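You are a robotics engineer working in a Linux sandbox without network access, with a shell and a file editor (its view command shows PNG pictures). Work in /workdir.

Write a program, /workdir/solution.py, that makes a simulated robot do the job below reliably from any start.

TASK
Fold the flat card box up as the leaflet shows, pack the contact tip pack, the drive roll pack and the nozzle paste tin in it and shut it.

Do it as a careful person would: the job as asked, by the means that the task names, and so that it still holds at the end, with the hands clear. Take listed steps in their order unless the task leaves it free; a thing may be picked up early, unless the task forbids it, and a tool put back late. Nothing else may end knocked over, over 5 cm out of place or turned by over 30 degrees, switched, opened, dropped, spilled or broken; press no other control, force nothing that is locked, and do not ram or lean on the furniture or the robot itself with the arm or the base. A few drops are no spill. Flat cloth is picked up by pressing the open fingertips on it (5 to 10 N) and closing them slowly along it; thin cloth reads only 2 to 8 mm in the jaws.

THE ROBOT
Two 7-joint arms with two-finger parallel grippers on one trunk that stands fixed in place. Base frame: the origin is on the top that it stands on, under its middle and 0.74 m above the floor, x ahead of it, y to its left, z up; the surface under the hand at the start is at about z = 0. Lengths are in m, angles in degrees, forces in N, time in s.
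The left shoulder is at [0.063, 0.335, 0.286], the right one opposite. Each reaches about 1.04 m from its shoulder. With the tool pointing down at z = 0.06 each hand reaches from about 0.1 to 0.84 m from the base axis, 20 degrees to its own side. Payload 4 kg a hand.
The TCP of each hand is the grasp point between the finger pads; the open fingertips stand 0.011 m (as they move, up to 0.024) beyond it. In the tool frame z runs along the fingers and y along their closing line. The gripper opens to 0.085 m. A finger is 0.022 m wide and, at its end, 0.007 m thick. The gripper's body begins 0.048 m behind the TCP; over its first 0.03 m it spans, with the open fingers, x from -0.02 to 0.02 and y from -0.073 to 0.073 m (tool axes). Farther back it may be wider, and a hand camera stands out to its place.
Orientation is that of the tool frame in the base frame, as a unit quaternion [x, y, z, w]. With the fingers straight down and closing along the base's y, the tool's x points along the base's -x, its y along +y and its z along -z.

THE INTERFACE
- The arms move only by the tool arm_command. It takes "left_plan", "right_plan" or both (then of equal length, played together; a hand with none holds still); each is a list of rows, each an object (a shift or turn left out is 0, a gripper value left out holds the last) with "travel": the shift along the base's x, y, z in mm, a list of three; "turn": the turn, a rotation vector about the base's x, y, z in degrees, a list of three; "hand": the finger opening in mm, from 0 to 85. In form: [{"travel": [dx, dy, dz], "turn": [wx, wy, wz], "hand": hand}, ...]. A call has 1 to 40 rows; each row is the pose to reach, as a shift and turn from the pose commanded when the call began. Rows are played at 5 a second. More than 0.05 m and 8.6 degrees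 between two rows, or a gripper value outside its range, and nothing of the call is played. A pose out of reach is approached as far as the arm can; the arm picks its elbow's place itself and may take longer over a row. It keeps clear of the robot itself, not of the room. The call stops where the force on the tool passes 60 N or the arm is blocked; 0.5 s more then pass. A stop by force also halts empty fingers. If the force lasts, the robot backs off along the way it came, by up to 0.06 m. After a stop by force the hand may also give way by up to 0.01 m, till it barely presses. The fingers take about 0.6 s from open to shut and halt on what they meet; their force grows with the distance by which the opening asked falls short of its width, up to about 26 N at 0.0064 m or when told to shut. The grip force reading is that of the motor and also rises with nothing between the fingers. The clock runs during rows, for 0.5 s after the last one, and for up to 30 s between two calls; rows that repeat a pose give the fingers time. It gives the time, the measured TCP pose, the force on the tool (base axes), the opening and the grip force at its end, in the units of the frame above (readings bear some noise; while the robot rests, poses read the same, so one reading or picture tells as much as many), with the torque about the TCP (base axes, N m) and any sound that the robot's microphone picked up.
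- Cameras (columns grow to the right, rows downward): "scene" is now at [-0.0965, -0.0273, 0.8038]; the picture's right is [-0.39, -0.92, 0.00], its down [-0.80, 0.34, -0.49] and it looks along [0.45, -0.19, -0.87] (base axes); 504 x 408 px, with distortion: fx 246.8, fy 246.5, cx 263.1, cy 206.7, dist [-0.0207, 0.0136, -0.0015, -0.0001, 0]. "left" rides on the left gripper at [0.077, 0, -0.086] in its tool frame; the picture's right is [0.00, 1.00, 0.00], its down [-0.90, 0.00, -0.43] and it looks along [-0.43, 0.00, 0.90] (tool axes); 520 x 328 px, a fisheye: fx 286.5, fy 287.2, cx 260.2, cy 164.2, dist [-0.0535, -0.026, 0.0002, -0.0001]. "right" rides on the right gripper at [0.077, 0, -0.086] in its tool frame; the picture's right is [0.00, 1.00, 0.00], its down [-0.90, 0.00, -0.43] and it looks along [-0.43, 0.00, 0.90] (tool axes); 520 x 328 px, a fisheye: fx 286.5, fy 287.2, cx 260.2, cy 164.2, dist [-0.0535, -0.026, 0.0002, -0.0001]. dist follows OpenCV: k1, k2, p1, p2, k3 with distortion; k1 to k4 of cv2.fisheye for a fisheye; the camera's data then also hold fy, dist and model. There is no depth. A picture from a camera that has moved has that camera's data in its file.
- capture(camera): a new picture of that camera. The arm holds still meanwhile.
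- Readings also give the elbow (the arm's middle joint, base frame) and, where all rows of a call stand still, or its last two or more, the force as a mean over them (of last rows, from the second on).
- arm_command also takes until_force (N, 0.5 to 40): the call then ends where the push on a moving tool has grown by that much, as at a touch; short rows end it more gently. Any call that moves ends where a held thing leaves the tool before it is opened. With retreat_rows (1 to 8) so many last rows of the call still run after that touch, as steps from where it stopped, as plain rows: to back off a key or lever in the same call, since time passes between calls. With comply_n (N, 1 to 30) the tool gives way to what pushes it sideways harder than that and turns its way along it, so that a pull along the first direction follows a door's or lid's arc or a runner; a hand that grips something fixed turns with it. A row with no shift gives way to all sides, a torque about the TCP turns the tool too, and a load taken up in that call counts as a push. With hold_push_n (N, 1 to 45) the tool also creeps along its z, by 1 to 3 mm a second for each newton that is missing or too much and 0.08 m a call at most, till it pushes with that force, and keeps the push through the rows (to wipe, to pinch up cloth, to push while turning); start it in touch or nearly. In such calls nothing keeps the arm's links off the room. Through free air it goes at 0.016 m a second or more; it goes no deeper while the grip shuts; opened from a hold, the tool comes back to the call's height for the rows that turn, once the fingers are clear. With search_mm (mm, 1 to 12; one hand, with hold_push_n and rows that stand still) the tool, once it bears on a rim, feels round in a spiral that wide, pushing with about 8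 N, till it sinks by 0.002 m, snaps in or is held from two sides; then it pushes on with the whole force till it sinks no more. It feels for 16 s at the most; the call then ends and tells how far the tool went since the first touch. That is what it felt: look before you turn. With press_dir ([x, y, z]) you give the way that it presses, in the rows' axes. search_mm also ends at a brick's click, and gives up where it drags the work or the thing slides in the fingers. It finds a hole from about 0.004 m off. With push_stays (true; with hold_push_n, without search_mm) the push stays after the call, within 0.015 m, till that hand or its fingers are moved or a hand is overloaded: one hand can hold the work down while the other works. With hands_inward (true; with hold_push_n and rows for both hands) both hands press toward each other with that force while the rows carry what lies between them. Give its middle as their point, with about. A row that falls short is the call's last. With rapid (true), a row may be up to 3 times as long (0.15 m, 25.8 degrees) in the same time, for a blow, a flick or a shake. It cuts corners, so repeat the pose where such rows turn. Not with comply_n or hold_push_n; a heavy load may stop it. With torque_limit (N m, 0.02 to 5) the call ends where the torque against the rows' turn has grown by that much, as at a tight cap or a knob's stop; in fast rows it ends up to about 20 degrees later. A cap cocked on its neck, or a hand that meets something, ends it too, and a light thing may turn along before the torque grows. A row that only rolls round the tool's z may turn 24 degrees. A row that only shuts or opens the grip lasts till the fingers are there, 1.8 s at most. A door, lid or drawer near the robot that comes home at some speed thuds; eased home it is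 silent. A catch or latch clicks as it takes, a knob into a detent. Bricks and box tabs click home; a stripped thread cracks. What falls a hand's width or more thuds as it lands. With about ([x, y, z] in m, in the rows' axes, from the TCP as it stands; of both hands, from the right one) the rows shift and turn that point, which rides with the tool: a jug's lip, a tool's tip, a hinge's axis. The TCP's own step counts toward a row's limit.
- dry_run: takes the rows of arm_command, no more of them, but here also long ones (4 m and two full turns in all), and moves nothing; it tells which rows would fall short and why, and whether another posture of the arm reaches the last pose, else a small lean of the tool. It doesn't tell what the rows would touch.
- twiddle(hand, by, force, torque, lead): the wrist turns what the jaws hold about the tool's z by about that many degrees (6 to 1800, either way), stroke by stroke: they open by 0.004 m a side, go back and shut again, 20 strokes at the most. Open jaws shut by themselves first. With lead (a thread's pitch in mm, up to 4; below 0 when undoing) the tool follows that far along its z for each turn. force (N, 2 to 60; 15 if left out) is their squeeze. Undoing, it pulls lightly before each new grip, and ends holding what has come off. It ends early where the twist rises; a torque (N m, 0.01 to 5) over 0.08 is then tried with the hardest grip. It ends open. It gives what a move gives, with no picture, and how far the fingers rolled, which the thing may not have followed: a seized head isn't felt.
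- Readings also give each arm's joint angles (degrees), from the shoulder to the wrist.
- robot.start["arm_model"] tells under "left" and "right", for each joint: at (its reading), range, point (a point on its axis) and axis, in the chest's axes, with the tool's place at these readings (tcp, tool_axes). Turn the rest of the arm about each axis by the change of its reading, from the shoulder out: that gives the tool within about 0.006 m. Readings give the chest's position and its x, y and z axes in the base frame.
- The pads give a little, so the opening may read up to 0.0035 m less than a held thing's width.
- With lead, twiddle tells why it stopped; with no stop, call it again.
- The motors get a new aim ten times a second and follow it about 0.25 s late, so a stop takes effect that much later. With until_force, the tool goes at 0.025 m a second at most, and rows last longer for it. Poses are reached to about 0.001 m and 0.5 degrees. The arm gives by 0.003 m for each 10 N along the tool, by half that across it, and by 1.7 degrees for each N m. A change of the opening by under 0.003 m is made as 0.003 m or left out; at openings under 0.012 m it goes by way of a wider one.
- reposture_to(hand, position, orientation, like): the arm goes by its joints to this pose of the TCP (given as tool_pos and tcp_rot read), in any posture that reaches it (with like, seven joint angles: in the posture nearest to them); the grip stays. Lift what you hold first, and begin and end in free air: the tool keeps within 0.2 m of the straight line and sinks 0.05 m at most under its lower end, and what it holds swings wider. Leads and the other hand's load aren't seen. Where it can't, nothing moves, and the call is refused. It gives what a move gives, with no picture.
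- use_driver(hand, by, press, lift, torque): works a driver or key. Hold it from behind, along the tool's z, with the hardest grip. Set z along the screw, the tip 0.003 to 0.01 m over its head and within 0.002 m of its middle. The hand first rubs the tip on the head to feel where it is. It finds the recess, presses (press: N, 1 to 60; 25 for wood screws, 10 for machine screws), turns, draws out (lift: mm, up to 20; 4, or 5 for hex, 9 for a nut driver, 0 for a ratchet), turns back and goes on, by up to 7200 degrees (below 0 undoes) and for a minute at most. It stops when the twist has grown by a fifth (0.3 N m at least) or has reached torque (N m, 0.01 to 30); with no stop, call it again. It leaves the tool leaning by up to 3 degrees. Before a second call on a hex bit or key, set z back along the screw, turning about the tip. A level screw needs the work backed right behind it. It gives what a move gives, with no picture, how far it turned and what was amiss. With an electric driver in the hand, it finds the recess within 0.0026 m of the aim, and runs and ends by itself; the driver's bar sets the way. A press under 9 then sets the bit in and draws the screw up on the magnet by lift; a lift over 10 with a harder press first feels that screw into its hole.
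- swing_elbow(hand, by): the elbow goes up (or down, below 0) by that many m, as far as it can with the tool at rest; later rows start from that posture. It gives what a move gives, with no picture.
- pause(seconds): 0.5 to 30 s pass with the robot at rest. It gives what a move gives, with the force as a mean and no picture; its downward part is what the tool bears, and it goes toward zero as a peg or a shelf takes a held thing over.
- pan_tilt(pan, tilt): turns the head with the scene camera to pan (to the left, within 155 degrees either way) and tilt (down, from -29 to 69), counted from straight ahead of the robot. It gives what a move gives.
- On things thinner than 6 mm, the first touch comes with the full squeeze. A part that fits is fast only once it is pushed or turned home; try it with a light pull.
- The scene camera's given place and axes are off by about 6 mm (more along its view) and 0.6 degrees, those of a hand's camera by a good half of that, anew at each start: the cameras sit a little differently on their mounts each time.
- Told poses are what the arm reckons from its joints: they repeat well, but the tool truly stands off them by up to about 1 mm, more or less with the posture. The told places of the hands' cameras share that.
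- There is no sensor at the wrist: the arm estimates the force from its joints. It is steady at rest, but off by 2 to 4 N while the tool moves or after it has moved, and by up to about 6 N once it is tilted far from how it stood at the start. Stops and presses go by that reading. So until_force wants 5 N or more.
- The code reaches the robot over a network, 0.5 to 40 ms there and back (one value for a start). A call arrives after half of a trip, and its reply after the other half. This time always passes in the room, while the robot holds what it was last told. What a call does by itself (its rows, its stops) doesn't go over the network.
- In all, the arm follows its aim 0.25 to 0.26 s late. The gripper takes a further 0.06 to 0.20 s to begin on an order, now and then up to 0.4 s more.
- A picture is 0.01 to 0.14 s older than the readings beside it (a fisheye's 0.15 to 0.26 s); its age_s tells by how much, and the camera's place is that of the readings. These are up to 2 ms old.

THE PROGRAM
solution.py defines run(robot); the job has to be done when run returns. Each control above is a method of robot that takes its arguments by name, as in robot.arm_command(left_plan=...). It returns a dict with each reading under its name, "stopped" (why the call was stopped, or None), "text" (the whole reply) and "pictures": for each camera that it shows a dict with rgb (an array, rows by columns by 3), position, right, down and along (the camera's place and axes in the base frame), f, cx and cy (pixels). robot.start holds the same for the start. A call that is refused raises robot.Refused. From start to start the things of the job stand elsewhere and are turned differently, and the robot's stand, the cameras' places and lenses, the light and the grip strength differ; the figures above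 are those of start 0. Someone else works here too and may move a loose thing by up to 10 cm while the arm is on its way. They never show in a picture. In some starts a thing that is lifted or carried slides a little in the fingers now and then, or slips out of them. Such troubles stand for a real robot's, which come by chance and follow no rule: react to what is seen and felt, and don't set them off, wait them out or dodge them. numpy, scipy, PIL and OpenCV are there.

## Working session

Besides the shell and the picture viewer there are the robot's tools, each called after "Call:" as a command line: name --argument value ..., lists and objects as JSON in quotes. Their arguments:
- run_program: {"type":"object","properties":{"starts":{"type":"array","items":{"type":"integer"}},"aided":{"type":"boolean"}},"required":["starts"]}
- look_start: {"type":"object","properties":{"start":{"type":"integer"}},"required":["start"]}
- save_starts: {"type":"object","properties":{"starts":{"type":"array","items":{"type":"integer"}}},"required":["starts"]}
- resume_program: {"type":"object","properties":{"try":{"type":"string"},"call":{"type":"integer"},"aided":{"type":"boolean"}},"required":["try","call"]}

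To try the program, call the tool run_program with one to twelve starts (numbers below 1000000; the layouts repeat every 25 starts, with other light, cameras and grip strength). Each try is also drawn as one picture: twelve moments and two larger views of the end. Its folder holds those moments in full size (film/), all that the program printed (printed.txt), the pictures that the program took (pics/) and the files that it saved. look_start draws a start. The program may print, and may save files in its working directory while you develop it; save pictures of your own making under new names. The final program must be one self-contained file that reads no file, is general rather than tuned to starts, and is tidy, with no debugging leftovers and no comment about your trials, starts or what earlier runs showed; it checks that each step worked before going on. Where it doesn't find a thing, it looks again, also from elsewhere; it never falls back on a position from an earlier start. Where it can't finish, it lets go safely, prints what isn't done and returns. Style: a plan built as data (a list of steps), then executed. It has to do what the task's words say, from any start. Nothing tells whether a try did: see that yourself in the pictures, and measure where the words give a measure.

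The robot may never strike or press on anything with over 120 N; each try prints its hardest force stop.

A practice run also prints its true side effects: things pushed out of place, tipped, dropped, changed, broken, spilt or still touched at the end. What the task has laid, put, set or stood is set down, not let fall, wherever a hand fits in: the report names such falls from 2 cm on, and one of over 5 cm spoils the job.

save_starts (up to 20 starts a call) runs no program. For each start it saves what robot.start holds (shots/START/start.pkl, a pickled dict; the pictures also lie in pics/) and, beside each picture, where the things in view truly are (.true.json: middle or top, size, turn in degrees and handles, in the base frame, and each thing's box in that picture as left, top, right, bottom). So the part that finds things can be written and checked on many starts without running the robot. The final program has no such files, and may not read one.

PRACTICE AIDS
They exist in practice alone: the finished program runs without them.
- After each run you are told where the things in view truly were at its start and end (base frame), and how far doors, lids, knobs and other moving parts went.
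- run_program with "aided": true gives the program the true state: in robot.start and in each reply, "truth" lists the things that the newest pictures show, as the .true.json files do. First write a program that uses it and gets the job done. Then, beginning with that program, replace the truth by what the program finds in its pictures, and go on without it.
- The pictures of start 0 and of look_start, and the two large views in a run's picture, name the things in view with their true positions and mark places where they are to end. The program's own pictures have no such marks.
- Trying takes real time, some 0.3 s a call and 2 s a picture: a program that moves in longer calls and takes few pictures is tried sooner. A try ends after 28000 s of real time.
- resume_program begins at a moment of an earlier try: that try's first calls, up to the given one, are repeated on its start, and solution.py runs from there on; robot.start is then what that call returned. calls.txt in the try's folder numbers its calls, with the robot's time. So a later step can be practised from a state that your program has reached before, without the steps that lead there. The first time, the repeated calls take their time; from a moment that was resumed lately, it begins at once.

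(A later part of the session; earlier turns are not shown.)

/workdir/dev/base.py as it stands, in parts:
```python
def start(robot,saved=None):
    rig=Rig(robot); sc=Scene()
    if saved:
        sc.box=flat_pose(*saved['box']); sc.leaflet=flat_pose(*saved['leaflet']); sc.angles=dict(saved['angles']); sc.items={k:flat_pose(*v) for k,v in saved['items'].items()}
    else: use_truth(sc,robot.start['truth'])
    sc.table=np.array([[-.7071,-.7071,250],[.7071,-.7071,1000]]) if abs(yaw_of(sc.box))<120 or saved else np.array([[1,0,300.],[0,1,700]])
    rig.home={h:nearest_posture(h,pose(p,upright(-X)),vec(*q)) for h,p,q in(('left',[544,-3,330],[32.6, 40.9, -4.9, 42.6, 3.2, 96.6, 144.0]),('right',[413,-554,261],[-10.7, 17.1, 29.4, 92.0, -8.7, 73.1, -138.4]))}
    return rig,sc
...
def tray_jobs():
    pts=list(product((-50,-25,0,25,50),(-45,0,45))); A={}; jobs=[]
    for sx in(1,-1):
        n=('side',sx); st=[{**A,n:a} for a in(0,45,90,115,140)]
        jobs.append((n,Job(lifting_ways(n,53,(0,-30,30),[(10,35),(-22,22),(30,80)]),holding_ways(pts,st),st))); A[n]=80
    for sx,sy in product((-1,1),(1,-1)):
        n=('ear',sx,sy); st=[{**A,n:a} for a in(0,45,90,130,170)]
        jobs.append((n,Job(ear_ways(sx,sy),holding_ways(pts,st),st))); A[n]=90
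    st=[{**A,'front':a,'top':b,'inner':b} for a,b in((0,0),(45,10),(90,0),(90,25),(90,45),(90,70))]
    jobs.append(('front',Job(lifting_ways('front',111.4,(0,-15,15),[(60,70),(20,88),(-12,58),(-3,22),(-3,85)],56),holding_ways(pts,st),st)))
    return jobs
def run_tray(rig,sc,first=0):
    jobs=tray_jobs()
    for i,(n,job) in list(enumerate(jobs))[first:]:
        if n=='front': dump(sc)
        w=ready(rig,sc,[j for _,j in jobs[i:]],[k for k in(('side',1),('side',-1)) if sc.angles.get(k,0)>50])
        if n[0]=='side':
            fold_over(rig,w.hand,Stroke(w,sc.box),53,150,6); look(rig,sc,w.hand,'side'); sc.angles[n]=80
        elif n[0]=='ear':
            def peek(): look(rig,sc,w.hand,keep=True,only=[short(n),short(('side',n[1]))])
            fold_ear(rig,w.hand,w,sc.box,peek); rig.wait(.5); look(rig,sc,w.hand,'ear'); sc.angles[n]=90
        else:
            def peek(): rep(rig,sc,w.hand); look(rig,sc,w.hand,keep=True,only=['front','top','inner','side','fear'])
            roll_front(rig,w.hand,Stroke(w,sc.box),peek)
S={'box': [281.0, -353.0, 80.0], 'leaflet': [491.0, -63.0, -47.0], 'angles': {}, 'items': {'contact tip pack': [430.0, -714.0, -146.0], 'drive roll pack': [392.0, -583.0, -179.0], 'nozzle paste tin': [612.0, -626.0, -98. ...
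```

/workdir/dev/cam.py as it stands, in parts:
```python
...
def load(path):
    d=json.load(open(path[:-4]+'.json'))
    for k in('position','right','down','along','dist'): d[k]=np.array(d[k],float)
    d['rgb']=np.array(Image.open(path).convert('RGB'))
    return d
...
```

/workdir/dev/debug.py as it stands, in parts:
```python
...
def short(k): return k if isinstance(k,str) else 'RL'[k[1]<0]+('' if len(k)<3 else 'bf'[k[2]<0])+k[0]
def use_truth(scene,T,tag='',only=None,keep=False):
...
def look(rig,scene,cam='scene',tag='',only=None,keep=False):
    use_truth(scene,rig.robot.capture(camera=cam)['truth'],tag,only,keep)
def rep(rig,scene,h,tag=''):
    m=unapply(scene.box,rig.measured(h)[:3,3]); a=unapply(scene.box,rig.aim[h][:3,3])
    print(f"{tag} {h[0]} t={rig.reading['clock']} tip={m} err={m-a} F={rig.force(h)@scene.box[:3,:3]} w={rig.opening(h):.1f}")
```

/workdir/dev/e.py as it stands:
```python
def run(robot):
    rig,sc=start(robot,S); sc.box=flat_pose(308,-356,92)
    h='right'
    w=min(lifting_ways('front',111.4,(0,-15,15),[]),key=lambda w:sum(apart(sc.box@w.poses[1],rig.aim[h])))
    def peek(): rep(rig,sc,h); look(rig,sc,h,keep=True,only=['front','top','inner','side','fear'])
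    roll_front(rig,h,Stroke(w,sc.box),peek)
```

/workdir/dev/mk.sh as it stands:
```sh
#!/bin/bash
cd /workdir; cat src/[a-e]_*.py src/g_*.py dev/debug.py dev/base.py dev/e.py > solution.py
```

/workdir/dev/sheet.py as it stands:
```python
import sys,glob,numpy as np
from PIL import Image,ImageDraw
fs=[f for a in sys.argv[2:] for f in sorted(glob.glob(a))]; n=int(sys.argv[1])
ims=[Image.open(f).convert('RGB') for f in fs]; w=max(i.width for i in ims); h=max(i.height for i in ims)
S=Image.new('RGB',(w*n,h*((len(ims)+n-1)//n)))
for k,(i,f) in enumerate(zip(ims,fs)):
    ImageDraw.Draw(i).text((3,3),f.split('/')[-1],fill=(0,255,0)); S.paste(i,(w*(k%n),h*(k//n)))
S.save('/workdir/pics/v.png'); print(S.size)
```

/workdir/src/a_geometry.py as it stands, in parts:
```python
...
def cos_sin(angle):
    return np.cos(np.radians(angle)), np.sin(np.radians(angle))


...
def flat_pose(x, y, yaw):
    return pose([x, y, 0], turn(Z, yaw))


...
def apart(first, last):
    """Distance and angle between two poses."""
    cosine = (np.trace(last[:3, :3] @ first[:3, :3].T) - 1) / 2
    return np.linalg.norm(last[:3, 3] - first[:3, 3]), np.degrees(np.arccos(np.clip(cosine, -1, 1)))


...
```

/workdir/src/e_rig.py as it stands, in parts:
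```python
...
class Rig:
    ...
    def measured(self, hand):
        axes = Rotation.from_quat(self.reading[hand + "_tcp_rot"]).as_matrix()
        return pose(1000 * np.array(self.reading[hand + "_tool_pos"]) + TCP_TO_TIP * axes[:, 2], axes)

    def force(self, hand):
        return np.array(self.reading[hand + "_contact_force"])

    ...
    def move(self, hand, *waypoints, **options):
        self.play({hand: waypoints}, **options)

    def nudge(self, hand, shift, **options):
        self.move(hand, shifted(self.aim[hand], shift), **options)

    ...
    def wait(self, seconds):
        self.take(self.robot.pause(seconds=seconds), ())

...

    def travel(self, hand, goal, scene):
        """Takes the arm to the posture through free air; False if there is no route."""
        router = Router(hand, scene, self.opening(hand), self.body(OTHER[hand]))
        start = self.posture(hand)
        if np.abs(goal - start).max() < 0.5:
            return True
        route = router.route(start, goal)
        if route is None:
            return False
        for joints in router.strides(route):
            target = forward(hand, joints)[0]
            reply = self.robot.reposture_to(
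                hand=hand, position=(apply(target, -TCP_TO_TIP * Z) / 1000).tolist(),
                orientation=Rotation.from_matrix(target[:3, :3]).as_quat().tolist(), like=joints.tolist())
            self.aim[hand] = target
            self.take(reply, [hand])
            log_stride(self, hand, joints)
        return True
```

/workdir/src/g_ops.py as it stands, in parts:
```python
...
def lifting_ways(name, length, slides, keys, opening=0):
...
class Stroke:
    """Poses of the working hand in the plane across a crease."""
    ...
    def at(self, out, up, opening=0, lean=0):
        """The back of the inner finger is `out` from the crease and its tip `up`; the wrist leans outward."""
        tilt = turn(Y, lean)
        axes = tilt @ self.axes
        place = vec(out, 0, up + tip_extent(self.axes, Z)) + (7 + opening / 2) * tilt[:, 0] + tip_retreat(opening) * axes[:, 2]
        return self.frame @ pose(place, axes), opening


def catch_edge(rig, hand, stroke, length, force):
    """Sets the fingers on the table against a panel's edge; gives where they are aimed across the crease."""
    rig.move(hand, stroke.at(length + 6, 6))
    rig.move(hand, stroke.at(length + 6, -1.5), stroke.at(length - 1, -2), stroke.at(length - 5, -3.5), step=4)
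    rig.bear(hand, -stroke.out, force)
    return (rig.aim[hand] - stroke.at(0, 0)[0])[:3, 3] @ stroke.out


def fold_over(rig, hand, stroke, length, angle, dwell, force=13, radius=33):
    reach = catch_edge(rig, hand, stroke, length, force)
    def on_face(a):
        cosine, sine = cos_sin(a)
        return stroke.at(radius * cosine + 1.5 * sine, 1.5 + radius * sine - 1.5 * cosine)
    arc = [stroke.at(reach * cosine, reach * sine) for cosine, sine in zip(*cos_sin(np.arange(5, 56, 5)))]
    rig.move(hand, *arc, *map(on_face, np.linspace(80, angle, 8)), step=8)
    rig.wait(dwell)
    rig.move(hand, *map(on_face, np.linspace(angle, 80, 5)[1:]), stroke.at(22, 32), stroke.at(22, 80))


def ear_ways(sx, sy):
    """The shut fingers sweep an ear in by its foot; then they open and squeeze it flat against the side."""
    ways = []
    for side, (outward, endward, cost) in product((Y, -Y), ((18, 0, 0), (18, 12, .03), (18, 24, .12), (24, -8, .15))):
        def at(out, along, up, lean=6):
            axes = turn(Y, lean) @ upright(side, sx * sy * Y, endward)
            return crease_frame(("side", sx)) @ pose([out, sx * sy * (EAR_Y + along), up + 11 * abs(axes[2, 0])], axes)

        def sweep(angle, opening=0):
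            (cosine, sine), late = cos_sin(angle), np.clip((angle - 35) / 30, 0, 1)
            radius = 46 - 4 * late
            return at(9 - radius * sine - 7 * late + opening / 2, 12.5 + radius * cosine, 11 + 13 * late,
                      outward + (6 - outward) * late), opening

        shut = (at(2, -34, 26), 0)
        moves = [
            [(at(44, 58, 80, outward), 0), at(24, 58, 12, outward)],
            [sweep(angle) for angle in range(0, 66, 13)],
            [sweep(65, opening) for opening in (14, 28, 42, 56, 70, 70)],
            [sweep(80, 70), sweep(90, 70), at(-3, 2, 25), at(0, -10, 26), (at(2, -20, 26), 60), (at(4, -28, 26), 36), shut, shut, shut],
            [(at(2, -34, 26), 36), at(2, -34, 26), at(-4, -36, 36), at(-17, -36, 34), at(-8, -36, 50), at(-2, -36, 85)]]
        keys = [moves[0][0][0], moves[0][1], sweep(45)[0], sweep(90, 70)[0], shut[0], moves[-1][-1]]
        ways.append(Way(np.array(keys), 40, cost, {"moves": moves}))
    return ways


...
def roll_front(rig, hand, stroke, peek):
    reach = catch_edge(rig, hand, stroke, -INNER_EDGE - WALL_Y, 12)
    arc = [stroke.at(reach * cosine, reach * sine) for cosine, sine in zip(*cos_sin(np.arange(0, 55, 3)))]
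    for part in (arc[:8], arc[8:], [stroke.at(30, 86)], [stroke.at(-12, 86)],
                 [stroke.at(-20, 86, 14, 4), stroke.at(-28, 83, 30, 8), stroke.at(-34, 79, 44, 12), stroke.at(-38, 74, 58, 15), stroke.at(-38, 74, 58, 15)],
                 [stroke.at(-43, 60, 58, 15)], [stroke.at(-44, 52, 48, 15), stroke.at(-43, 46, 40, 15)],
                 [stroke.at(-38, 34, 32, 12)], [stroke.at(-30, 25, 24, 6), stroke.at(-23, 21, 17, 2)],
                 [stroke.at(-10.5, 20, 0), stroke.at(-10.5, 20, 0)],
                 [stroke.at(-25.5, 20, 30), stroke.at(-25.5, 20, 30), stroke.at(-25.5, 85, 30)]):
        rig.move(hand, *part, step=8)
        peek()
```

Call:
resume_program --try "runs/030_start12" --call 121 --aided true

```text
start 12: the program ran to its end; ended at 275 s after 26 calls; force stops 0; side effects: spares box is still touched; picture: runs/032_start12/film.png
truly, at the start (base frame, m): flat card box middle [0.281, -0.35, 0.002], turned 39.0 degrees; contact tip pack middle [0.43, -0.714, 0.009], turned -146.0 degrees; flat card box inside top [0.28, -0.348, 0.003], turned 39.0 degrees; drive roll pack middle [0.392, -0.583, 0.009], turned -179.0 degrees; nozzle paste tin middle [0.612, -0.626, 0.01], turned -98.0 degrees; leaflet middle [0.491, -0.063, 0.133], turned -47.0 degrees; flat card box inner wall middle [0.383, -0.476, 0.002], turned to -0.0 degrees (shut 90.0, open 0.0); flat card box wall top middle [0.365, -0.453, 0.002], turned to -0.0 degrees (shut 90.0, open 0.0); flat card box front wall middle [0.346, -0.43, 0.002], turned to -0.0 degrees (shut 90.0, open 0.0); flat card box right front ear middle [0.434, -0.358, 0.002], turned to -0.0 degrees (shut 90.0, open 0.0); flat card box left front ear middle [0.258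, -0.5, 0.002], turned to -0.0 degrees (shut 90.0, open 0.0); flat card box right side middle [0.369, -0.278, 0.002], turned to -0.0 degrees (shut 90.0, open 0.0); flat card box left side middle [0.193, -0.421, 0.002], turned to -0.0 degrees (shut 90.0, open 0.0); flat card box right back ear middle [0.305, -0.199, 0.002], turned to 0.0 degrees (shut 90.0, open 0.0)
truly, at the end (base frame, m): flat card box middle [0.308, -0.36, 0.002], turned 91.0 degrees; contact tip pack middle [0.43, -0.714, 0.009], turned -146.0 degrees; flat card box inside top [0.306, -0.36, 0.003], turned 91.0 degrees; drive roll pack middle [0.392, -0.583, 0.009], turned -179.0 degrees; flat card box right back ear middle [0.235, -0.299, 0.033], turned to 93.1 degrees (shut 90.0, open 0.0); flat card box right side middle [0.306, -0.269, 0.028], turned to 80.0 degrees (shut 90.0, open 0.0); flat card box back wall middle [0.205, -0.362, 0.002], turned to 0.2 degrees (shut 90.0, open 0.0); flat card box left front ear middle [0.382, -0.419, 0.032], turned to 90.2 degrees (shut 90.0, open 0.0); flat card box right front ear middle [0.378, -0.296, 0.033], turned to 91.9 degrees (shut 90.0, open 0.0); flat card box front wall middle [0.411, -0.357, 0.002], turned to 0.9 degrees (shut 90.0, open 0.0); flat card box left back ear middle [0.237, -0.422, 0.032], turned to 91.8 degrees (shut 90.0, open 0.0); flat card box wall top middle [0.441, -0.357, 0.002], turned to -0.6 degrees (shut 90.0, open 0.0); flat card box left side middle [0.31, -0.45, 0.028], turned to 82.3 degrees (shut 90.0, open 0.0); flat card box inner wall middle [0.47, -0.356, 0.002], turned to -0.7 degrees (shut 90.0, open 0.0); flat card box lid middle [0.107, -0.365, 0.002], turned to -0.2 degrees (shut 90.0, open 0.0); flat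 card box right lid wing middle [0.101, -0.262, 0.002], turned to 0.0 degrees (shut 90.0, open 0.0)
truly, parts that move: flat card box inner wall turns from 90 (shut) to 0 (open) degrees: -0 at the start, -0.7 to 9.6 on the way, -0.7 at the end; flat card box wall top turns from 90 (shut) to 0 (open) degrees: -0 at the start, -0.6 to 10.5 on the way, -0.6 at the end; flat card box front wall turns from 90 (shut) to 0 (open) degrees: -0 at the start, -0 to 11 on the way, 0.9 at the end; flat card box right front ear turns from 90 (shut) to 0 (open) degrees: -0 at the start, -0 to 92 on the way, 91.9 at the end; flat card box left front ear turns from 90 (shut) to 0 (open) degrees: -0 at the start, -0 to 90.2 on the way, 90.2 at the end; flat card box right side turns from 90 (shut) to 0 (open) degrees: -0 at the start, -0 to 80 on the way, 80 at the end; flat card box left side turns from 90 (shut) to 0 (open) degrees: -0 at the start, -0 to 82.3 on the way, 82.3 at the end; flat card box right back ear turns from 90 (shut) to 0 (open) degrees: 0 at the start, 0 to 93.2 on the way, 93.1 at the end
 r t=258.5 tip=[ -16.3 -182.2   40.7] err=[-1.3 -3.6  1.9] F=[-2.8 -7.7  0.9] w=0.0
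  look  Lfear=90 Lside=82 MOVED [-3.   1.1] -1 tilt 0 Rfear=92 Rside=80 front=11 inner=10 top=10
 r t=261.3 tip=[ -14.4 -143.    85.2] err=[0.6 0.4 0.6] F=[ 0.6 -1.3  0.2] w=0.0
  look  Lfear=90 Lside=82 MOVED [-3.   1.1] -1 tilt 0 Rfear=92 Rside=80
 r t=262.7 tip=[ -14.2 -113.4   88.1] err=[ 0.8  0.2 -0.2] F=[-0.6 -1.5 -0.5] w=0.0
  look  Lfear=90 Lside=82 MOVED [-3.   1.1] -1 tilt 0 Rfear=92 Rside=80
 r t=264.5 tip=[-14.1 -71.8  89. ] err=[ 0.9 -0.2  0.7] F=[-0.2 -1.9 -0.1] w=0.0
  look  Lfear=90 Lside=82 MOVED [-3.   0.1] -1 tilt 0 Rfear=92 Rside=80
 r t=266.4 tip=[-13.5 -71.7  63.2] err=[0.5 0.5 0.5] F=[ 1.1 -0.9  0.3] w=58.0
  look  Lfear=90 Lside=82 MOVED [-3.   0.1] -1 tilt 0 Rfear=92 Rside=80
 r t=267.4 tip=[-13.5 -67.5  49.1] err=[ 0.6 -0.3  0.5] F=[ 1.8 -1.1  0.6] w=58.0
  look  Lfear=90 Lside=82 MOVED [-4.   0.1] -1 tilt 0 Rfear=92 Rside=80
 r t=268.4 tip=[-14.  -59.1  40.1] err=[0.7 0.2 0.2] F=[ 0.7 -1.6  0.7] w=39.9
  look  Lfear=90 Lside=82 MOVED [-4.   0.1] -1 tilt 0 Rfear=92 Rside=80
 r t=269.4 tip=[-14.  -60.7  31.5] err=[0.9 0.3 0.6] F=[ 0.9 -1.4  1.2] w=31.9
  look  Lfear=90 Lside=82 MOVED [-4.   0.1] -1 tilt 0 Rfear=92 Rside=80
 r t=270.4 tip=[-14.4 -68.9  23.8] err=[0.6 0.2 0.8] F=[ 0.2 -1.2 -0.1] w=16.8
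  look  Lfear=90 Lside=82 MOVED [-4.   0.1] -1 tilt 0 Rfear=92 Rside=80
 r t=271.4 tip=[-14.3 -73.1  22.9] err=[ 0.7 -0.   0.6] F=[ 0.4 -0.5  1.1] w=0.0
  look  Lfear=90 Lside=82 MOVED [-4.   0.1] -1 tilt 0 Rfear=92 Rside=80
 r t=274.6 tip=[-13.8 -72.9  87.6] err=[1.1 0.2 0.7] F=[-0.1 -0.9 -0.5] w=30.0
  look  Lfear=90 Lside=82 MOVED [-4.   0.1] -1 tilt 0 Rfear=92 Rside=80
```

```bash
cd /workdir
python3 - <<'E'
s=open('src/g_ops.py').read()
a=s.index("    arc = [stroke.at(reach * cosine, reach * sine) for cosine, sine in zip(*cos_sin(np.arange(0, 55, 3)))]"); b=s.index("                 [stroke.at(-20, 86, 14, 4)")
s=s[:a]+"""    kink = [stroke.at(56.5 + (reach - 56.5) * cosine, 0.85 * (reach - 56.5) * sine) for cosine, sine in zip(*cos_sin(np.arange(0, 61, 6)))]
    arc = [stroke.at(101 * cosine, 101 * sine - 16) for cosine, sine in zip(*cos_sin(np.arange(15, 61, 5)))]
    for part in (kink, [stroke.at(118, 30), stroke.at(118, 6), stroke.at(104, 6)], arc[:5], arc[5:], [stroke.at(25, 84)], [stroke.at(-12, 86)],
"""+s[b:]
open('src/g_ops.py','w').write(s)
E
bash dev/mk.sh
```

```text
(no output)
```

Call:
resume_program --try "runs/030_start12" --call 121 --aided true

```text
start 12: the program ran to its end; ended at 281 s after 30 calls; force stops 0; side effects: spares box is still touched; picture: runs/033_start12/film.png
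truly, at the start (base frame, m): flat card box middle [0.281, -0.35, 0.002], turned 39.0 degrees; contact tip pack middle [0.43, -0.714, 0.009], turned -146.0 degrees; flat card box inside top [0.28, -0.348, 0.003], turned 39.0 degrees; drive roll pack middle [0.392, -0.583, 0.009], turned -179.0 degrees; nozzle paste tin middle [0.612, -0.626, 0.01], turned -98.0 degrees; leaflet middle [0.491, -0.063, 0.133], turned -47.0 degrees; flat card box inner wall middle [0.383, -0.476, 0.002], turned to -0.0 degrees (shut 90.0, open 0.0); flat card box wall top middle [0.365, -0.453, 0.002], turned to -0.0 degrees (shut 90.0, open 0.0); flat card box front wall middle [0.346, -0.43, 0.002], turned to -0.0 degrees (shut 90.0, open 0.0); flat card box right front ear middle [0.434, -0.358, 0.002], turned to -0.0 degrees (shut 90.0, open 0.0); flat card box left front ear middle [0.258, -0.5, 0.002], turned to -0.0 degrees (shut 90.0, open 0.0); flat card box right side middle [0.369, -0.278, 0.002], turned to -0.0 degrees (shut 90.0, open 0.0); flat card box left side middle [0.193, -0.421, 0.002], turned to -0.0 degrees (shut 90.0, open 0.0); flat card box right back ear middle [0.305, -0.199, 0.002], turned to 0.0 degrees (shut 90.0, open 0.0)
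truly, at the end (base frame, m): flat card box middle [0.309, -0.36, 0.002], turned 92.0 degrees; contact tip pack middle [0.43, -0.714, 0.009], turned -146.0 degrees; flat card box inside top [0.307, -0.36, 0.003], turned 92.0 degrees; drive roll pack middle [0.392, -0.583, 0.009], turned -179.0 degrees; flat card box right back ear middle [0.235, -0.3, 0.033], turned to 93.1 degrees (shut 90.0, open 0.0); flat card box inner wall middle [0.406, -0.357, 0.069], turned to 61.8 degrees (shut 90.0, open 0.0); flat card box right side middle [0.306, -0.269, 0.028], turned to 80.0 degrees (shut 90.0, open 0.0); flat card box wall top middle [0.421, -0.356, 0.046], turned to 17.2 degrees (shut 90.0, open 0.0); flat card box back wall middle [0.206, -0.363, 0.002], turned to 0.3 degrees (shut 90.0, open 0.0); flat card box left front ear middle [0.385, -0.418, 0.032], turned to 88.2 degrees (shut 90.0, open 0.0); flat card box front wall middle [0.403, -0.357, 0.022], turned to 50.1 degrees (shut 90.0, open 0.0); flat card box right front ear middle [0.381, -0.295, 0.033], turned to 87.7 degrees (shut 90.0, open 0.0); flat card box left back ear middle [0.239, -0.423, 0.032], turned to 91.8 degrees (shut 90.0, open 0.0); flat card box left side middle [0.312, -0.45, 0.028], turned to 82.4 degrees (shut 90.0, open 0.0); flat card box lid middle [0.108, -0.366, 0.002], turned to -0.3 degrees (shut 90.0, open 0.0); flat card box right lid wing middle [0.101, -0.264, 0.002], turned to 0.0 degrees (shut 90.0, open 0.0)
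truly, parts that move: flat card box inner wall turns from 90 (shut) to 0 (open) degrees: -0 at the start, -0 to 110.8 on the way, 61.8 at the end; flat card box wall top turns from 90 (shut) to 0 (open) degrees: -0 at the start, -0 to 36.6 on the way, 17.2 at the end; flat card box front wall turns from 90 (shut) to 0 (open) degrees: -0 at the start, -0.1 to 91 on the way, 50.1 at the end; flat card box right front ear turns from 90 (shut) to 0 (open) degrees: -0 at the start, -0 to 95.7 on the way, 87.7 at the end; flat card box left front ear turns from 90 (shut) to 0 (open) degrees: -0 at the start, -0 to 94.8 on the way, 88.2 at the end; flat card box right side turns from 90 (shut) to 0 (open) degrees: -0 at the start, -0 to 84.8 on the way, 80 at the end; flat card box left side turns from 90 (shut) to 0 (open) degrees: -0 at the start, -0 to 84.9 on the way, 82.4 at the end; flat card box right back ear turns from 90 (shut) to 0 (open) degrees: 0 at the start, 0 to 93.2 on the way, 93.1 at the end
 r t=259.1 tip=[ -17.1 -172.1   41.5] err=[-2.1 -9.4  5.9] F=[ -1.2 -13.7   7.8] w=0.0
  look  Lfear=90 Lside=82 MOVED [-3.   1.1] -1 tilt 0 Rfear=92 Rside=80 inner=28 top=20
 r t=261.7 tip=[ -15.2 -194.    11.3] err=[-0.2 -6.4  3. ] F=[  0.5 -11.8   2.3] w=0.0
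  look  Lfear=90 Lside=82 MOVED [-3.9  2.1] -1 tilt 0 Rfear=92 Rside=80 inner=13 top=7
 r t=264.1 tip=[ -15.9 -170.2   45.9] err=[-0.9 -3.9  1.7] F=[-2.  -6.8  2.3] w=0.0
  look  Lfear=90 Lside=82 MOVED [-3.9  3.1] -1 tilt 0 Rfear=92 Rside=80 front=5 inner=32 top=23
 r t=266.7 tip=[ -14.8 -135.9   74.4] err=[ 0.2 -1.8  0.7] F=[-1.5 -5.5  0.8] w=0.0
  look  Lfear=90 Lside=82 MOVED [-3.9  3.1] -1 tilt 0 Rfear=92 Rside=80 front=24 inner=36 top=32
 r t=268.1 tip=[ -13.9 -108.7   86.8] err=[ 1.1 -0.1  0.5] F=[ 0.7 -3.3  0.4] w=0.0
  look  Lfear=90 Lside=82 MOVED [-3.9  3.1] -1 tilt 0 Rfear=92 Rside=80 front=43 inner=35 top=32
 r t=269.7 tip=[-14.2 -71.5  89. ] err=[0.8 0.1 0.7] F=[ 2.1 -3.1  0.9] w=0.0
  look  Lfear=90 Lside=82 MOVED [-3.9  3.1] -1 tilt 0 Rfear=92 Rside=80 front=66 inner=34 top=33
 r t=271.6 tip=[-13.4 -71.3  63.9] err=[0.6 0.9 1.3] F=[ 0.3 -0.8  4. ] w=58.8
  look  Lfear=93 Lside=82 MOVED [-3.9  3.1] -1 tilt 0 Rfear=94 Rside=80 front=90 inner=33 top=32
 r t=272.6 tip=[-13.4 -67.   50.8] err=[0.7 0.2 2.2] F=[ 2.8 -1.6  7. ] w=59.2
  look  Lfear=95 Lside=82 MOVED [-4.9  3.2] -1 tilt 0 Rfear=96 Rside=80 front=91 inner=51 top=37
 r t=273.6 tip=[-14.2 -60.1  46.3] err=[ 0.5 -0.8  6.4] F=[ 2.1 -3.4 16.2] w=40.7
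  look  Lfear=94 Lside=82 MOVED [-4.9  2.2] -1 tilt 0 Rfear=93 Rside=81 front=91 inner=85 top=24
 r t=274.6 tip=[-14.6 -61.   43.7] err=[ 0.3  0.  12.8] F=[ 1.4 -0.3 31.6] w=34.0
  look  Lfear=92 Lside=82 MOVED [-4.9  2.2] -1 tilt 0 Rfear=92 Rside=82 front=91 inner=96 top=22
 r t=275.6 tip=[-14.9 -62.2  42.2] err=[ 0.2  6.9 19.2] F=[ 1.3 11.3 52.2] w=27.3
  look  Lfear=90 Lside=83 MOVED [-4.9  2.2] -1 tilt 0 Rfear=89 Rside=83 front=89 inner=105 top=25
 r t=277.4 tip=[-15.1 -64.6  37.6] err=[-0.1  8.5 15.3] F=[-0.1 15.5 44.7] w=22.9
  look  Lfear=90 Lside=85 MOVED [-4.9  2.2] -1 tilt 0 Rfear=90 Rside=85 front=89 inner=111 top=35
 r t=280.8 tip=[-14.2 -73.6  87.4] err=[ 0.7 -0.5  0.6] F=[ 0.1 -1.4 -0.1] w=30.4
  look  Lfear=88 Lside=82 MOVED [-4.  -0.9] 0 tilt 0 Rfear=88 Rside=80 front=50 inner=62 top=17
```

```bash
cd /workdir; ls runs/033_start12/pics/*.png | tr '\n' ' '; python3 dev/sheet.py 3 $(ls runs/033_start12/pics/*.png | tail -9 | head -9)
```

```text
runs/033_start12/pics/159_right.png runs/033_start12/pics/161_right.png runs/033_start12/pics/163_right.png runs/033_start12/pics/166_right.png runs/033_start12/pics/168_right.png runs/033_start12/pics/170_right.png runs/033_start12/pics/172_right.png runs/033_start12/pics/174_right.png runs/033_start12/pics/176_right.png runs/033_start12/pics/178_right.png runs/033_start12/pics/180_right.png runs/033_start12/pics/182_right.png runs/033_start12/pics/185_right.png (1560, 984)
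```

View /workdir/pics/v.png

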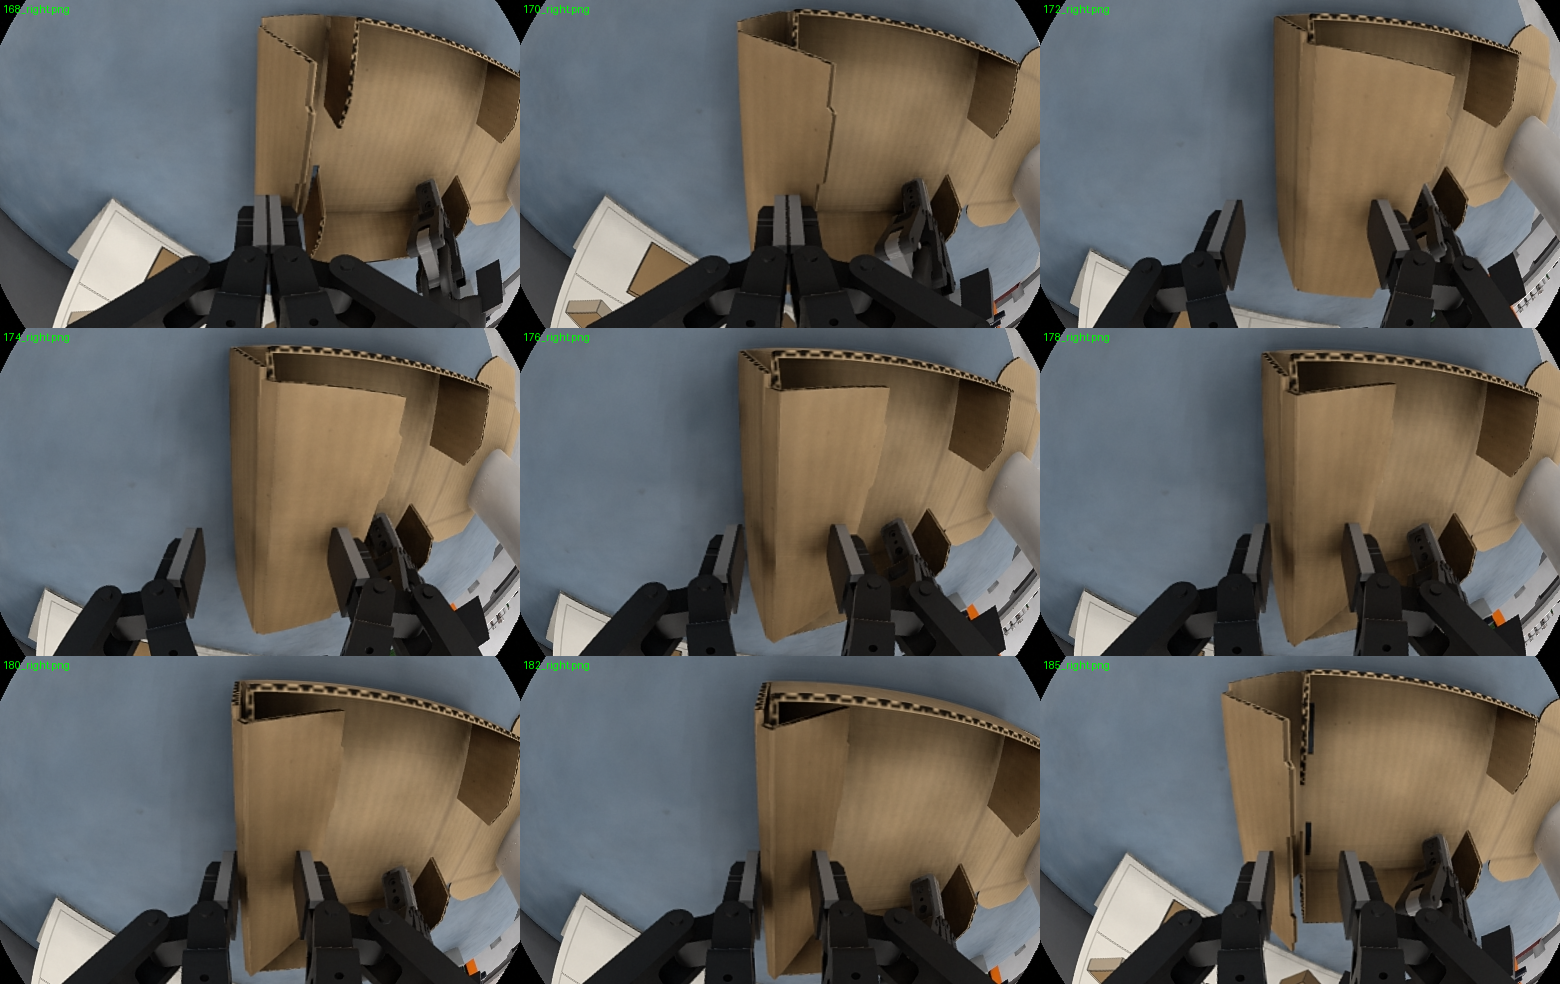

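```bash
cd /workdir
python3 - <<'E'
import json
t=json.load(open('/workdir/shots/12/pics/000_scene.true.json'))
for x in t['things'][6:]: print({k:v for k,v in x.items() if k not in('box','centre','foot_top_z','tilt','yaw')})
E
cat > dev/e.py <<'E'
def run(robot):
    rig,sc=start(robot,S); use_truth(sc,robot.start['truth'])
    h='right'
    c=[Stroke(w,sc.box) for sx in(1,-1) for w in lifting_ways(('side',sx),53,(0,-30,30),[])]
    st=min(c,key=lambda s:sum(apart(s.at(22,80)[0],rig.aim[h]))); print(apart(st.at(22,80)[0],rig.aim[h]))
    def on_face(a,radius=33):
        cosine, sine = cos_sin(a)
        return st.at(radius * cosine + 1.5 * sine, 1.5 + radius * sine - 1.5 * cosine)
    for ang,dw in((150,30),(150,30),(165,6),(180,6)):
        rig.move(h,st.at(22,32),*map(on_face,np.linspace(80,ang,8)),step=8); rig.wait(dw); rep(rig,sc,h); look(rig,sc,h,'held',keep=True)
        rig.move(h,*map(on_face,np.linspace(ang,80,5)[1:]),st.at(22,32),step=8); rig.wait(2); look(rig,sc,h,f'{ang} {dw}',keep=True)
E
bash dev/mk.sh
```

```text
{'name': 'flat card box inner wall', 'handles': [[0.395, -0.49, 0.002]], 'moves': 'turns', 'axis': [-0.78, -0.63, 0.0], 'pivot': [0.367, -0.456, 0.002], 'now': -0.0, 'shut_open': [90.0, 0.0]}
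{'name': 'flat card box wall top', 'moves': 'turns', 'axis': [-0.78, -0.63, 0.0], 'pivot': [0.363, -0.45, 0.002], 'now': -0.0, 'shut_open': [90.0, 0.0]}
{'name': 'flat card box front wall', 'moves': 'turns', 'axis': [-0.78, -0.63, 0.0], 'pivot': [0.329, -0.409, 0.002], 'now': -0.0, 'shut_open': [90.0, 0.0]}
{'name': 'flat card box right front ear', 'handles': [[0.445, -0.379, 0.002]], 'moves': 'turns', 'axis': [-0.78, -0.63, 0.0], 'pivot': [0.416, -0.335, 0.002], 'now': -0.0, 'shut_open': [90.0, 0.0]}
{'name': 'flat card box left front ear', 'handles': [[0.28, -0.511, 0.002]], 'moves': 'turns', 'axis': [-0.78, -0.63, 0.0], 'pivot': [0.239, -0.478, 0.002], 'now': -0.0, 'shut_open': [90.0, 0.0]}
{'name': 'flat card box right side', 'moves': 'turns', 'axis': [0.63, -0.78, 0.0], 'pivot': [0.348, -0.295, 0.002], 'now': -0.0, 'shut_open': [90.0, 0.0]}
{'name': 'flat card box left side', 'moves': 'turns', 'axis': [-0.63, 0.78, 0.0], 'pivot': [0.214, -0.404, 0.002], 'now': -0.0, 'shut_open': [90.0, 0.0]}
{'name': 'flat card box right back ear', 'handles': [[0.287, -0.184, 0.002]], 'moves': 'turns', 'axis': [0.78, 0.63, 0.0], 'pivot': [0.324, -0.221, 0.002], 'now': 0.0, 'shut_open': [90.0, 0.0]}
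```

Call:
resume_program --try "runs/022_start12" --call 41 --aided true

```text
start 12: the program ran to its end; ended at 197 s after 24 calls; force stops 0; side effects: spares box is still touched; picture: runs/034_start12/film.png
truly, at the start (base frame, m): flat card box middle [0.281, -0.35, 0.002], turned 39.0 degrees; contact tip pack middle [0.43, -0.714, 0.009], turned -146.0 degrees; flat card box inside top [0.28, -0.348, 0.003], turned 39.0 degrees; drive roll pack middle [0.392, -0.583, 0.009], turned -179.0 degrees; nozzle paste tin middle [0.612, -0.626, 0.01], turned -98.0 degrees; leaflet middle [0.491, -0.063, 0.133], turned -47.0 degrees; flat card box inner wall middle [0.383, -0.476, 0.002], turned to -0.0 degrees (shut 90.0, open 0.0); flat card box wall top middle [0.365, -0.453, 0.002], turned to -0.0 degrees (shut 90.0, open 0.0); flat card box front wall middle [0.346, -0.43, 0.002], turned to -0.0 degrees (shut 90.0, open 0.0); flat card box right front ear middle [0.434, -0.358, 0.002], turned to -0.0 degrees (shut 90.0, open 0.0); flat card box left front ear middle [0.258, -0.5, 0.002], turned to -0.0 degrees (shut 90.0, open 0.0); flat card box right side middle [0.369, -0.278, 0.002], turned to -0.0 degrees (shut 90.0, open 0.0); flat card box left side middle [0.193, -0.421, 0.002], turned to -0.0 degrees (shut 90.0, open 0.0); flat card box right back ear middle [0.305, -0.199, 0.002], turned to 0.0 degrees (shut 90.0, open 0.0)
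truly, at the end (base frame, m): flat card box middle [0.284, -0.355, 0.002], turned 82.0 degrees; flat card box inside top [0.282, -0.354, 0.003], turned 82.0 degrees; drive roll pack middle [0.392, -0.583, 0.009], turned -179.0 degrees; nozzle paste tin middle [0.612, -0.626, 0.01], turned -98.0 degrees; flat card box left side middle [0.272, -0.437, 0.028], turned to 95.9 degrees (shut 90.0, open 0.0); flat card box right side middle [0.297, -0.264, 0.028], turned to 79.4 degrees (shut 90.0, open 0.0); flat card box right back ear middle [0.195, -0.249, 0.027], turned to -0.9 degrees (shut 90.0, open 0.0); flat card box back wall middle [0.181, -0.34, 0.002], turned to 0.3 degrees (shut 90.0, open 0.0); flat card box left front ear middle [0.362, -0.471, 0.03], turned to -43.7 degrees (shut 90.0, open 0.0); flat card box left back ear middle [0.175, -0.444, 0.03], turned to -43.7 degrees (shut 90.0, open 0.0); flat card box right front ear middle [0.398, -0.278, 0.028], turned to -0.9 degrees (shut 90.0, open 0.0); flat card box front wall middle [0.386, -0.369, 0.002], turned to -0.0 degrees (shut 90.0, open 0.0); flat card box lid middle [0.084, -0.326, 0.002], turned to -0.3 degrees (shut 90.0, open 0.0); flat card box right lid wing middle [0.096, -0.224, 0.002], turned to 0.0 degrees (shut 90.0, open 0.0); flat card box wall top middle [0.415, -0.374, 0.002], turned to -0.0 degrees (shut 90.0, open 0.0); flat card box inner wall middle [0.444, -0.378, 0.002], turned to -0.0 degrees (shut 90.0, open 0.0)
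truly, parts that move: flat card box inner wall turns from 90 (shut) to 0 (open) degrees: -0 at the start, -0 to -0 on the way, -0 at the end; flat card box wall top turns from 90 (shut) to 0 (open) degrees: -0 at the start, -0 to -0 on the way, -0 at the end; flat card box front wall turns from 90 (shut) to 0 (open) degrees: -0 at the start, -0 to -0 on the way, -0 at the end; flat card box right front ear turns from 90 (shut) to 0 (open) degrees: -0 at the start, -1 to -0 on the way, -0.9 at the end; flat card box left front ear turns from 90 (shut) to 0 (open) degrees: -0 at the start, -78.2 to -0 on the way, -43.7 at the end; flat card box right side turns from 90 (shut) to 0 (open) degrees: -0 at the start, -0 to 79.5 on the way, 79.4 at the end; flat card box left side turns from 90 (shut) to 0 (open) degrees: -0 at the start, -0 to 160.9 on the way, 95.9 at the end; flat card box right back ear turns from 90 (shut) to 0 (open) degrees: 0 at the start, -1 to 0 on the way, -0.9 at the end
  look  Lside=82 Rside=80
(np.float64(5.979036445856863), np.float64(1.0585025237521937))
 r t=124.1 tip=[-67.1  -1.8  24. ] err=[-1.4 -1.8  2.4] F=[-4.6 -0.4  8.1] w=0.0
  look held Lbear=-12 Lfear=-12 Lside=140 Rside=79
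  look 150 30 Lside=84 Rside=79
 r t=162.4 tip=[-66.9  -1.4  23.8] err=[-1.2 -1.4  2.2] F=[-4.2 -0.6  8.6] w=0.0
  look held Lbear=-13 Lfear=-13 Lside=141 Rside=79
  look 150 30 Lside=84 Rside=79
 r t=176.6 tip=[-62.6  -0.6  16.9] err=[-0.5 -0.6  3.1] F=[-3.2 -0.5 10.1] w=0.0
  look held Lbear=-61 Lfear=-61 Lside=156 Rside=79
  look 165 6 Lbear=-30 Lfear=-30 Lside=92 Rside=79
 r t=192.3 tip=[-61.7  -1.1  13.9] err=[-1.2 -1.1  8.6] F=[-3.3  1.3 26.5] w=0.0
  look held Lbear=-78 Lfear=-78 Lside=161 MOVED [-0.7 -2.1] 1 tilt 0 Rside=79
  look 180 6 Lbear=-44 Lfear=-44 Lside=96 MOVED [-1.7 -2.3] 1 tilt 0 Rside=79
```

```bash
cd /workdir
python3 - <<'E'
s=open('src/g_ops.py').read()
a=s.index("def fold_over"); b=s.index("def ear_ways")
s=s[:a]+'''def fold_over(rig, hand, stroke, length, angle, dwell, force=13, radius=36):
    def on_face(a):
        cosine, sine = cos_sin(a)
        return stroke.at(radius * cosine - 0.8 * sine, 1.5 + radius * sine + 0.8 * cosine)

    reach = catch_edge(rig, hand, stroke, length, force)
    arc = [stroke.at(reach * cosine, reach * sine) for cosine, sine in zip(*cos_sin(np.arange(0, 56, 5)))]
    rig.move(hand, *arc, *map(on_face, np.linspace(80, angle, 8)), step=8)
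    rig.insist(hand)
    rig.wait(dwell)
    rig.move(hand, *map(on_face, np.linspace(angle, 80, 5)[1:]), stroke.at(22, 32), stroke.at(22, 80))


'''+s[b:]
s=s.replace("[(at(44, 58, 80, outward), 0), at(24, 58, 12, outward)],","[(at(74, 42, 75, outward), 0), at(54, 42, 12, outward)],")
s=s.replace("[sweep(angle) for angle in range(0, 66, 13)]","[sweep(angle) for angle in range(-39, 66, 13)]")
open('src/g_ops.py','w').write(s)
s=open('src/e_rig.py').read()
s=s.replace('''    def travel(self''','''    def insist(self, hand):
        """Makes up for how far the arm gives under its load."""
        target = self.aim[hand][:3, 3]
        for _ in range(3):
            missing = target - self.measured(hand)[:3, 3]
            if np.linalg.norm(missing) < 1 or np.linalg.norm(self.force(hand)) > 18:
                break
            self.nudge(hand, missing)

    def travel(self''')
open('src/e_rig.py','w').write(s)
s=open('dev/base.py').read()
s=s.replace("53,150,6); look(rig,sc,w.hand,'side'); sc.angles[n]=80","53,154,5); look(rig,sc,w.hand,'side'); sc.angles[n]=90; sc.angles.update({('ear',n[1],sy):-28 for sy in(1,-1)})")
s=s.replace("st=[{**A,n:a} for a in(0,45,90,115,140)]","E={('ear',sx,sy):-28 for sy in(1,-1)}; st=[{**A,n:a} for a in(0,45,90,115,140)]+[{**A,n:a,**{k:b for k in E}} for a,b in((155,-60),(120,-30),(90,-30))]")
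s=s.replace("st),st))); A[n]=80","st),st))); A[n]=90; A.update(E)")
s=s.replace("for a in(0,45,90,130,170)]","for a in(-28,0,45,90,130,170)]")
s=s.replace("def peek(): look(rig,sc,w.hand,keep=True,only=[short(n),short(('side',n[1]))])","def peek(): pass")
open('dev/base.py','w').write(s)
E
cat > dev/e.py <<'E'
def run(robot):
    rig,sc=start(robot,None if robot.start['clock']<1 else S)
    for k,v in S['items'].items(): sc.items.setdefault(k,flat_pose(*v))
    run_tray(rig,sc,0); look(rig,sc)
E
bash dev/mk.sh; python3 dev/mock.py 12 2>&1 | grep -v "^ [rl] t=" | grep -v look | tail -20
```

```text
REACH 40 right [ 0.2 -0.4  0. ] 0
REACH 41 right [ 0.2 -0.4  0. ] 1
pair 0.87 left [153.5  30.    3. ] [ 0.  0. -1.] hold [-50.  -45.    5.3] [ 0.   0.2 -1. ]
slide left 0.87 [ 19.4 -15.7   0. ] 60
pair 0.86 right [-153.5  -30.     3. ] [ 0.  0. -1.] hold [25.  45.   7.8] [-0.4  0.  -0.9]
pair keep 0.49 right [-140.5  115.3   13.4] [ 0.4  0.1 -0.9]
pair keep 0.89 right [-140.5 -115.3   12. ] [ 0.3  0.  -1. ]
pair 0.7 left [140.5 115.3  13.4] [-0.4  0.1 -0.9] hold [-50.    0.    5.3] [ 0.   0.2 -1. ]
pair keep 0.85 left [ 140.5 -115.3   14.2] [-0.3  0.2 -0.9]
SAVED {'box': [306.0, -350.0, 99.0], 'leaflet': [491.0, -63.0, -47.0], 'angles': {('ear', 1, -1): 90, ('ear', -1, -1): 90, ('side', 1): 90, ('side', -1): 90, ('ear', 1, 1): 90, ('ear', -1, 1): 90}, 'items': {'contact tip pack': [430.0, -714.0, -146.0], 'drive roll pack': [392.0, -583.0, -179.0], 'nozzle paste tin': [612.0, -626.0, -98.0]}}
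pair 0.6 right [ -15. -202.    3.] [ 0.2  0.  -1. ] hold [50.  45.   5.3] [ 0.   0.2 -1. ]
mock ok 116 calls 175 s; cpu 20
```

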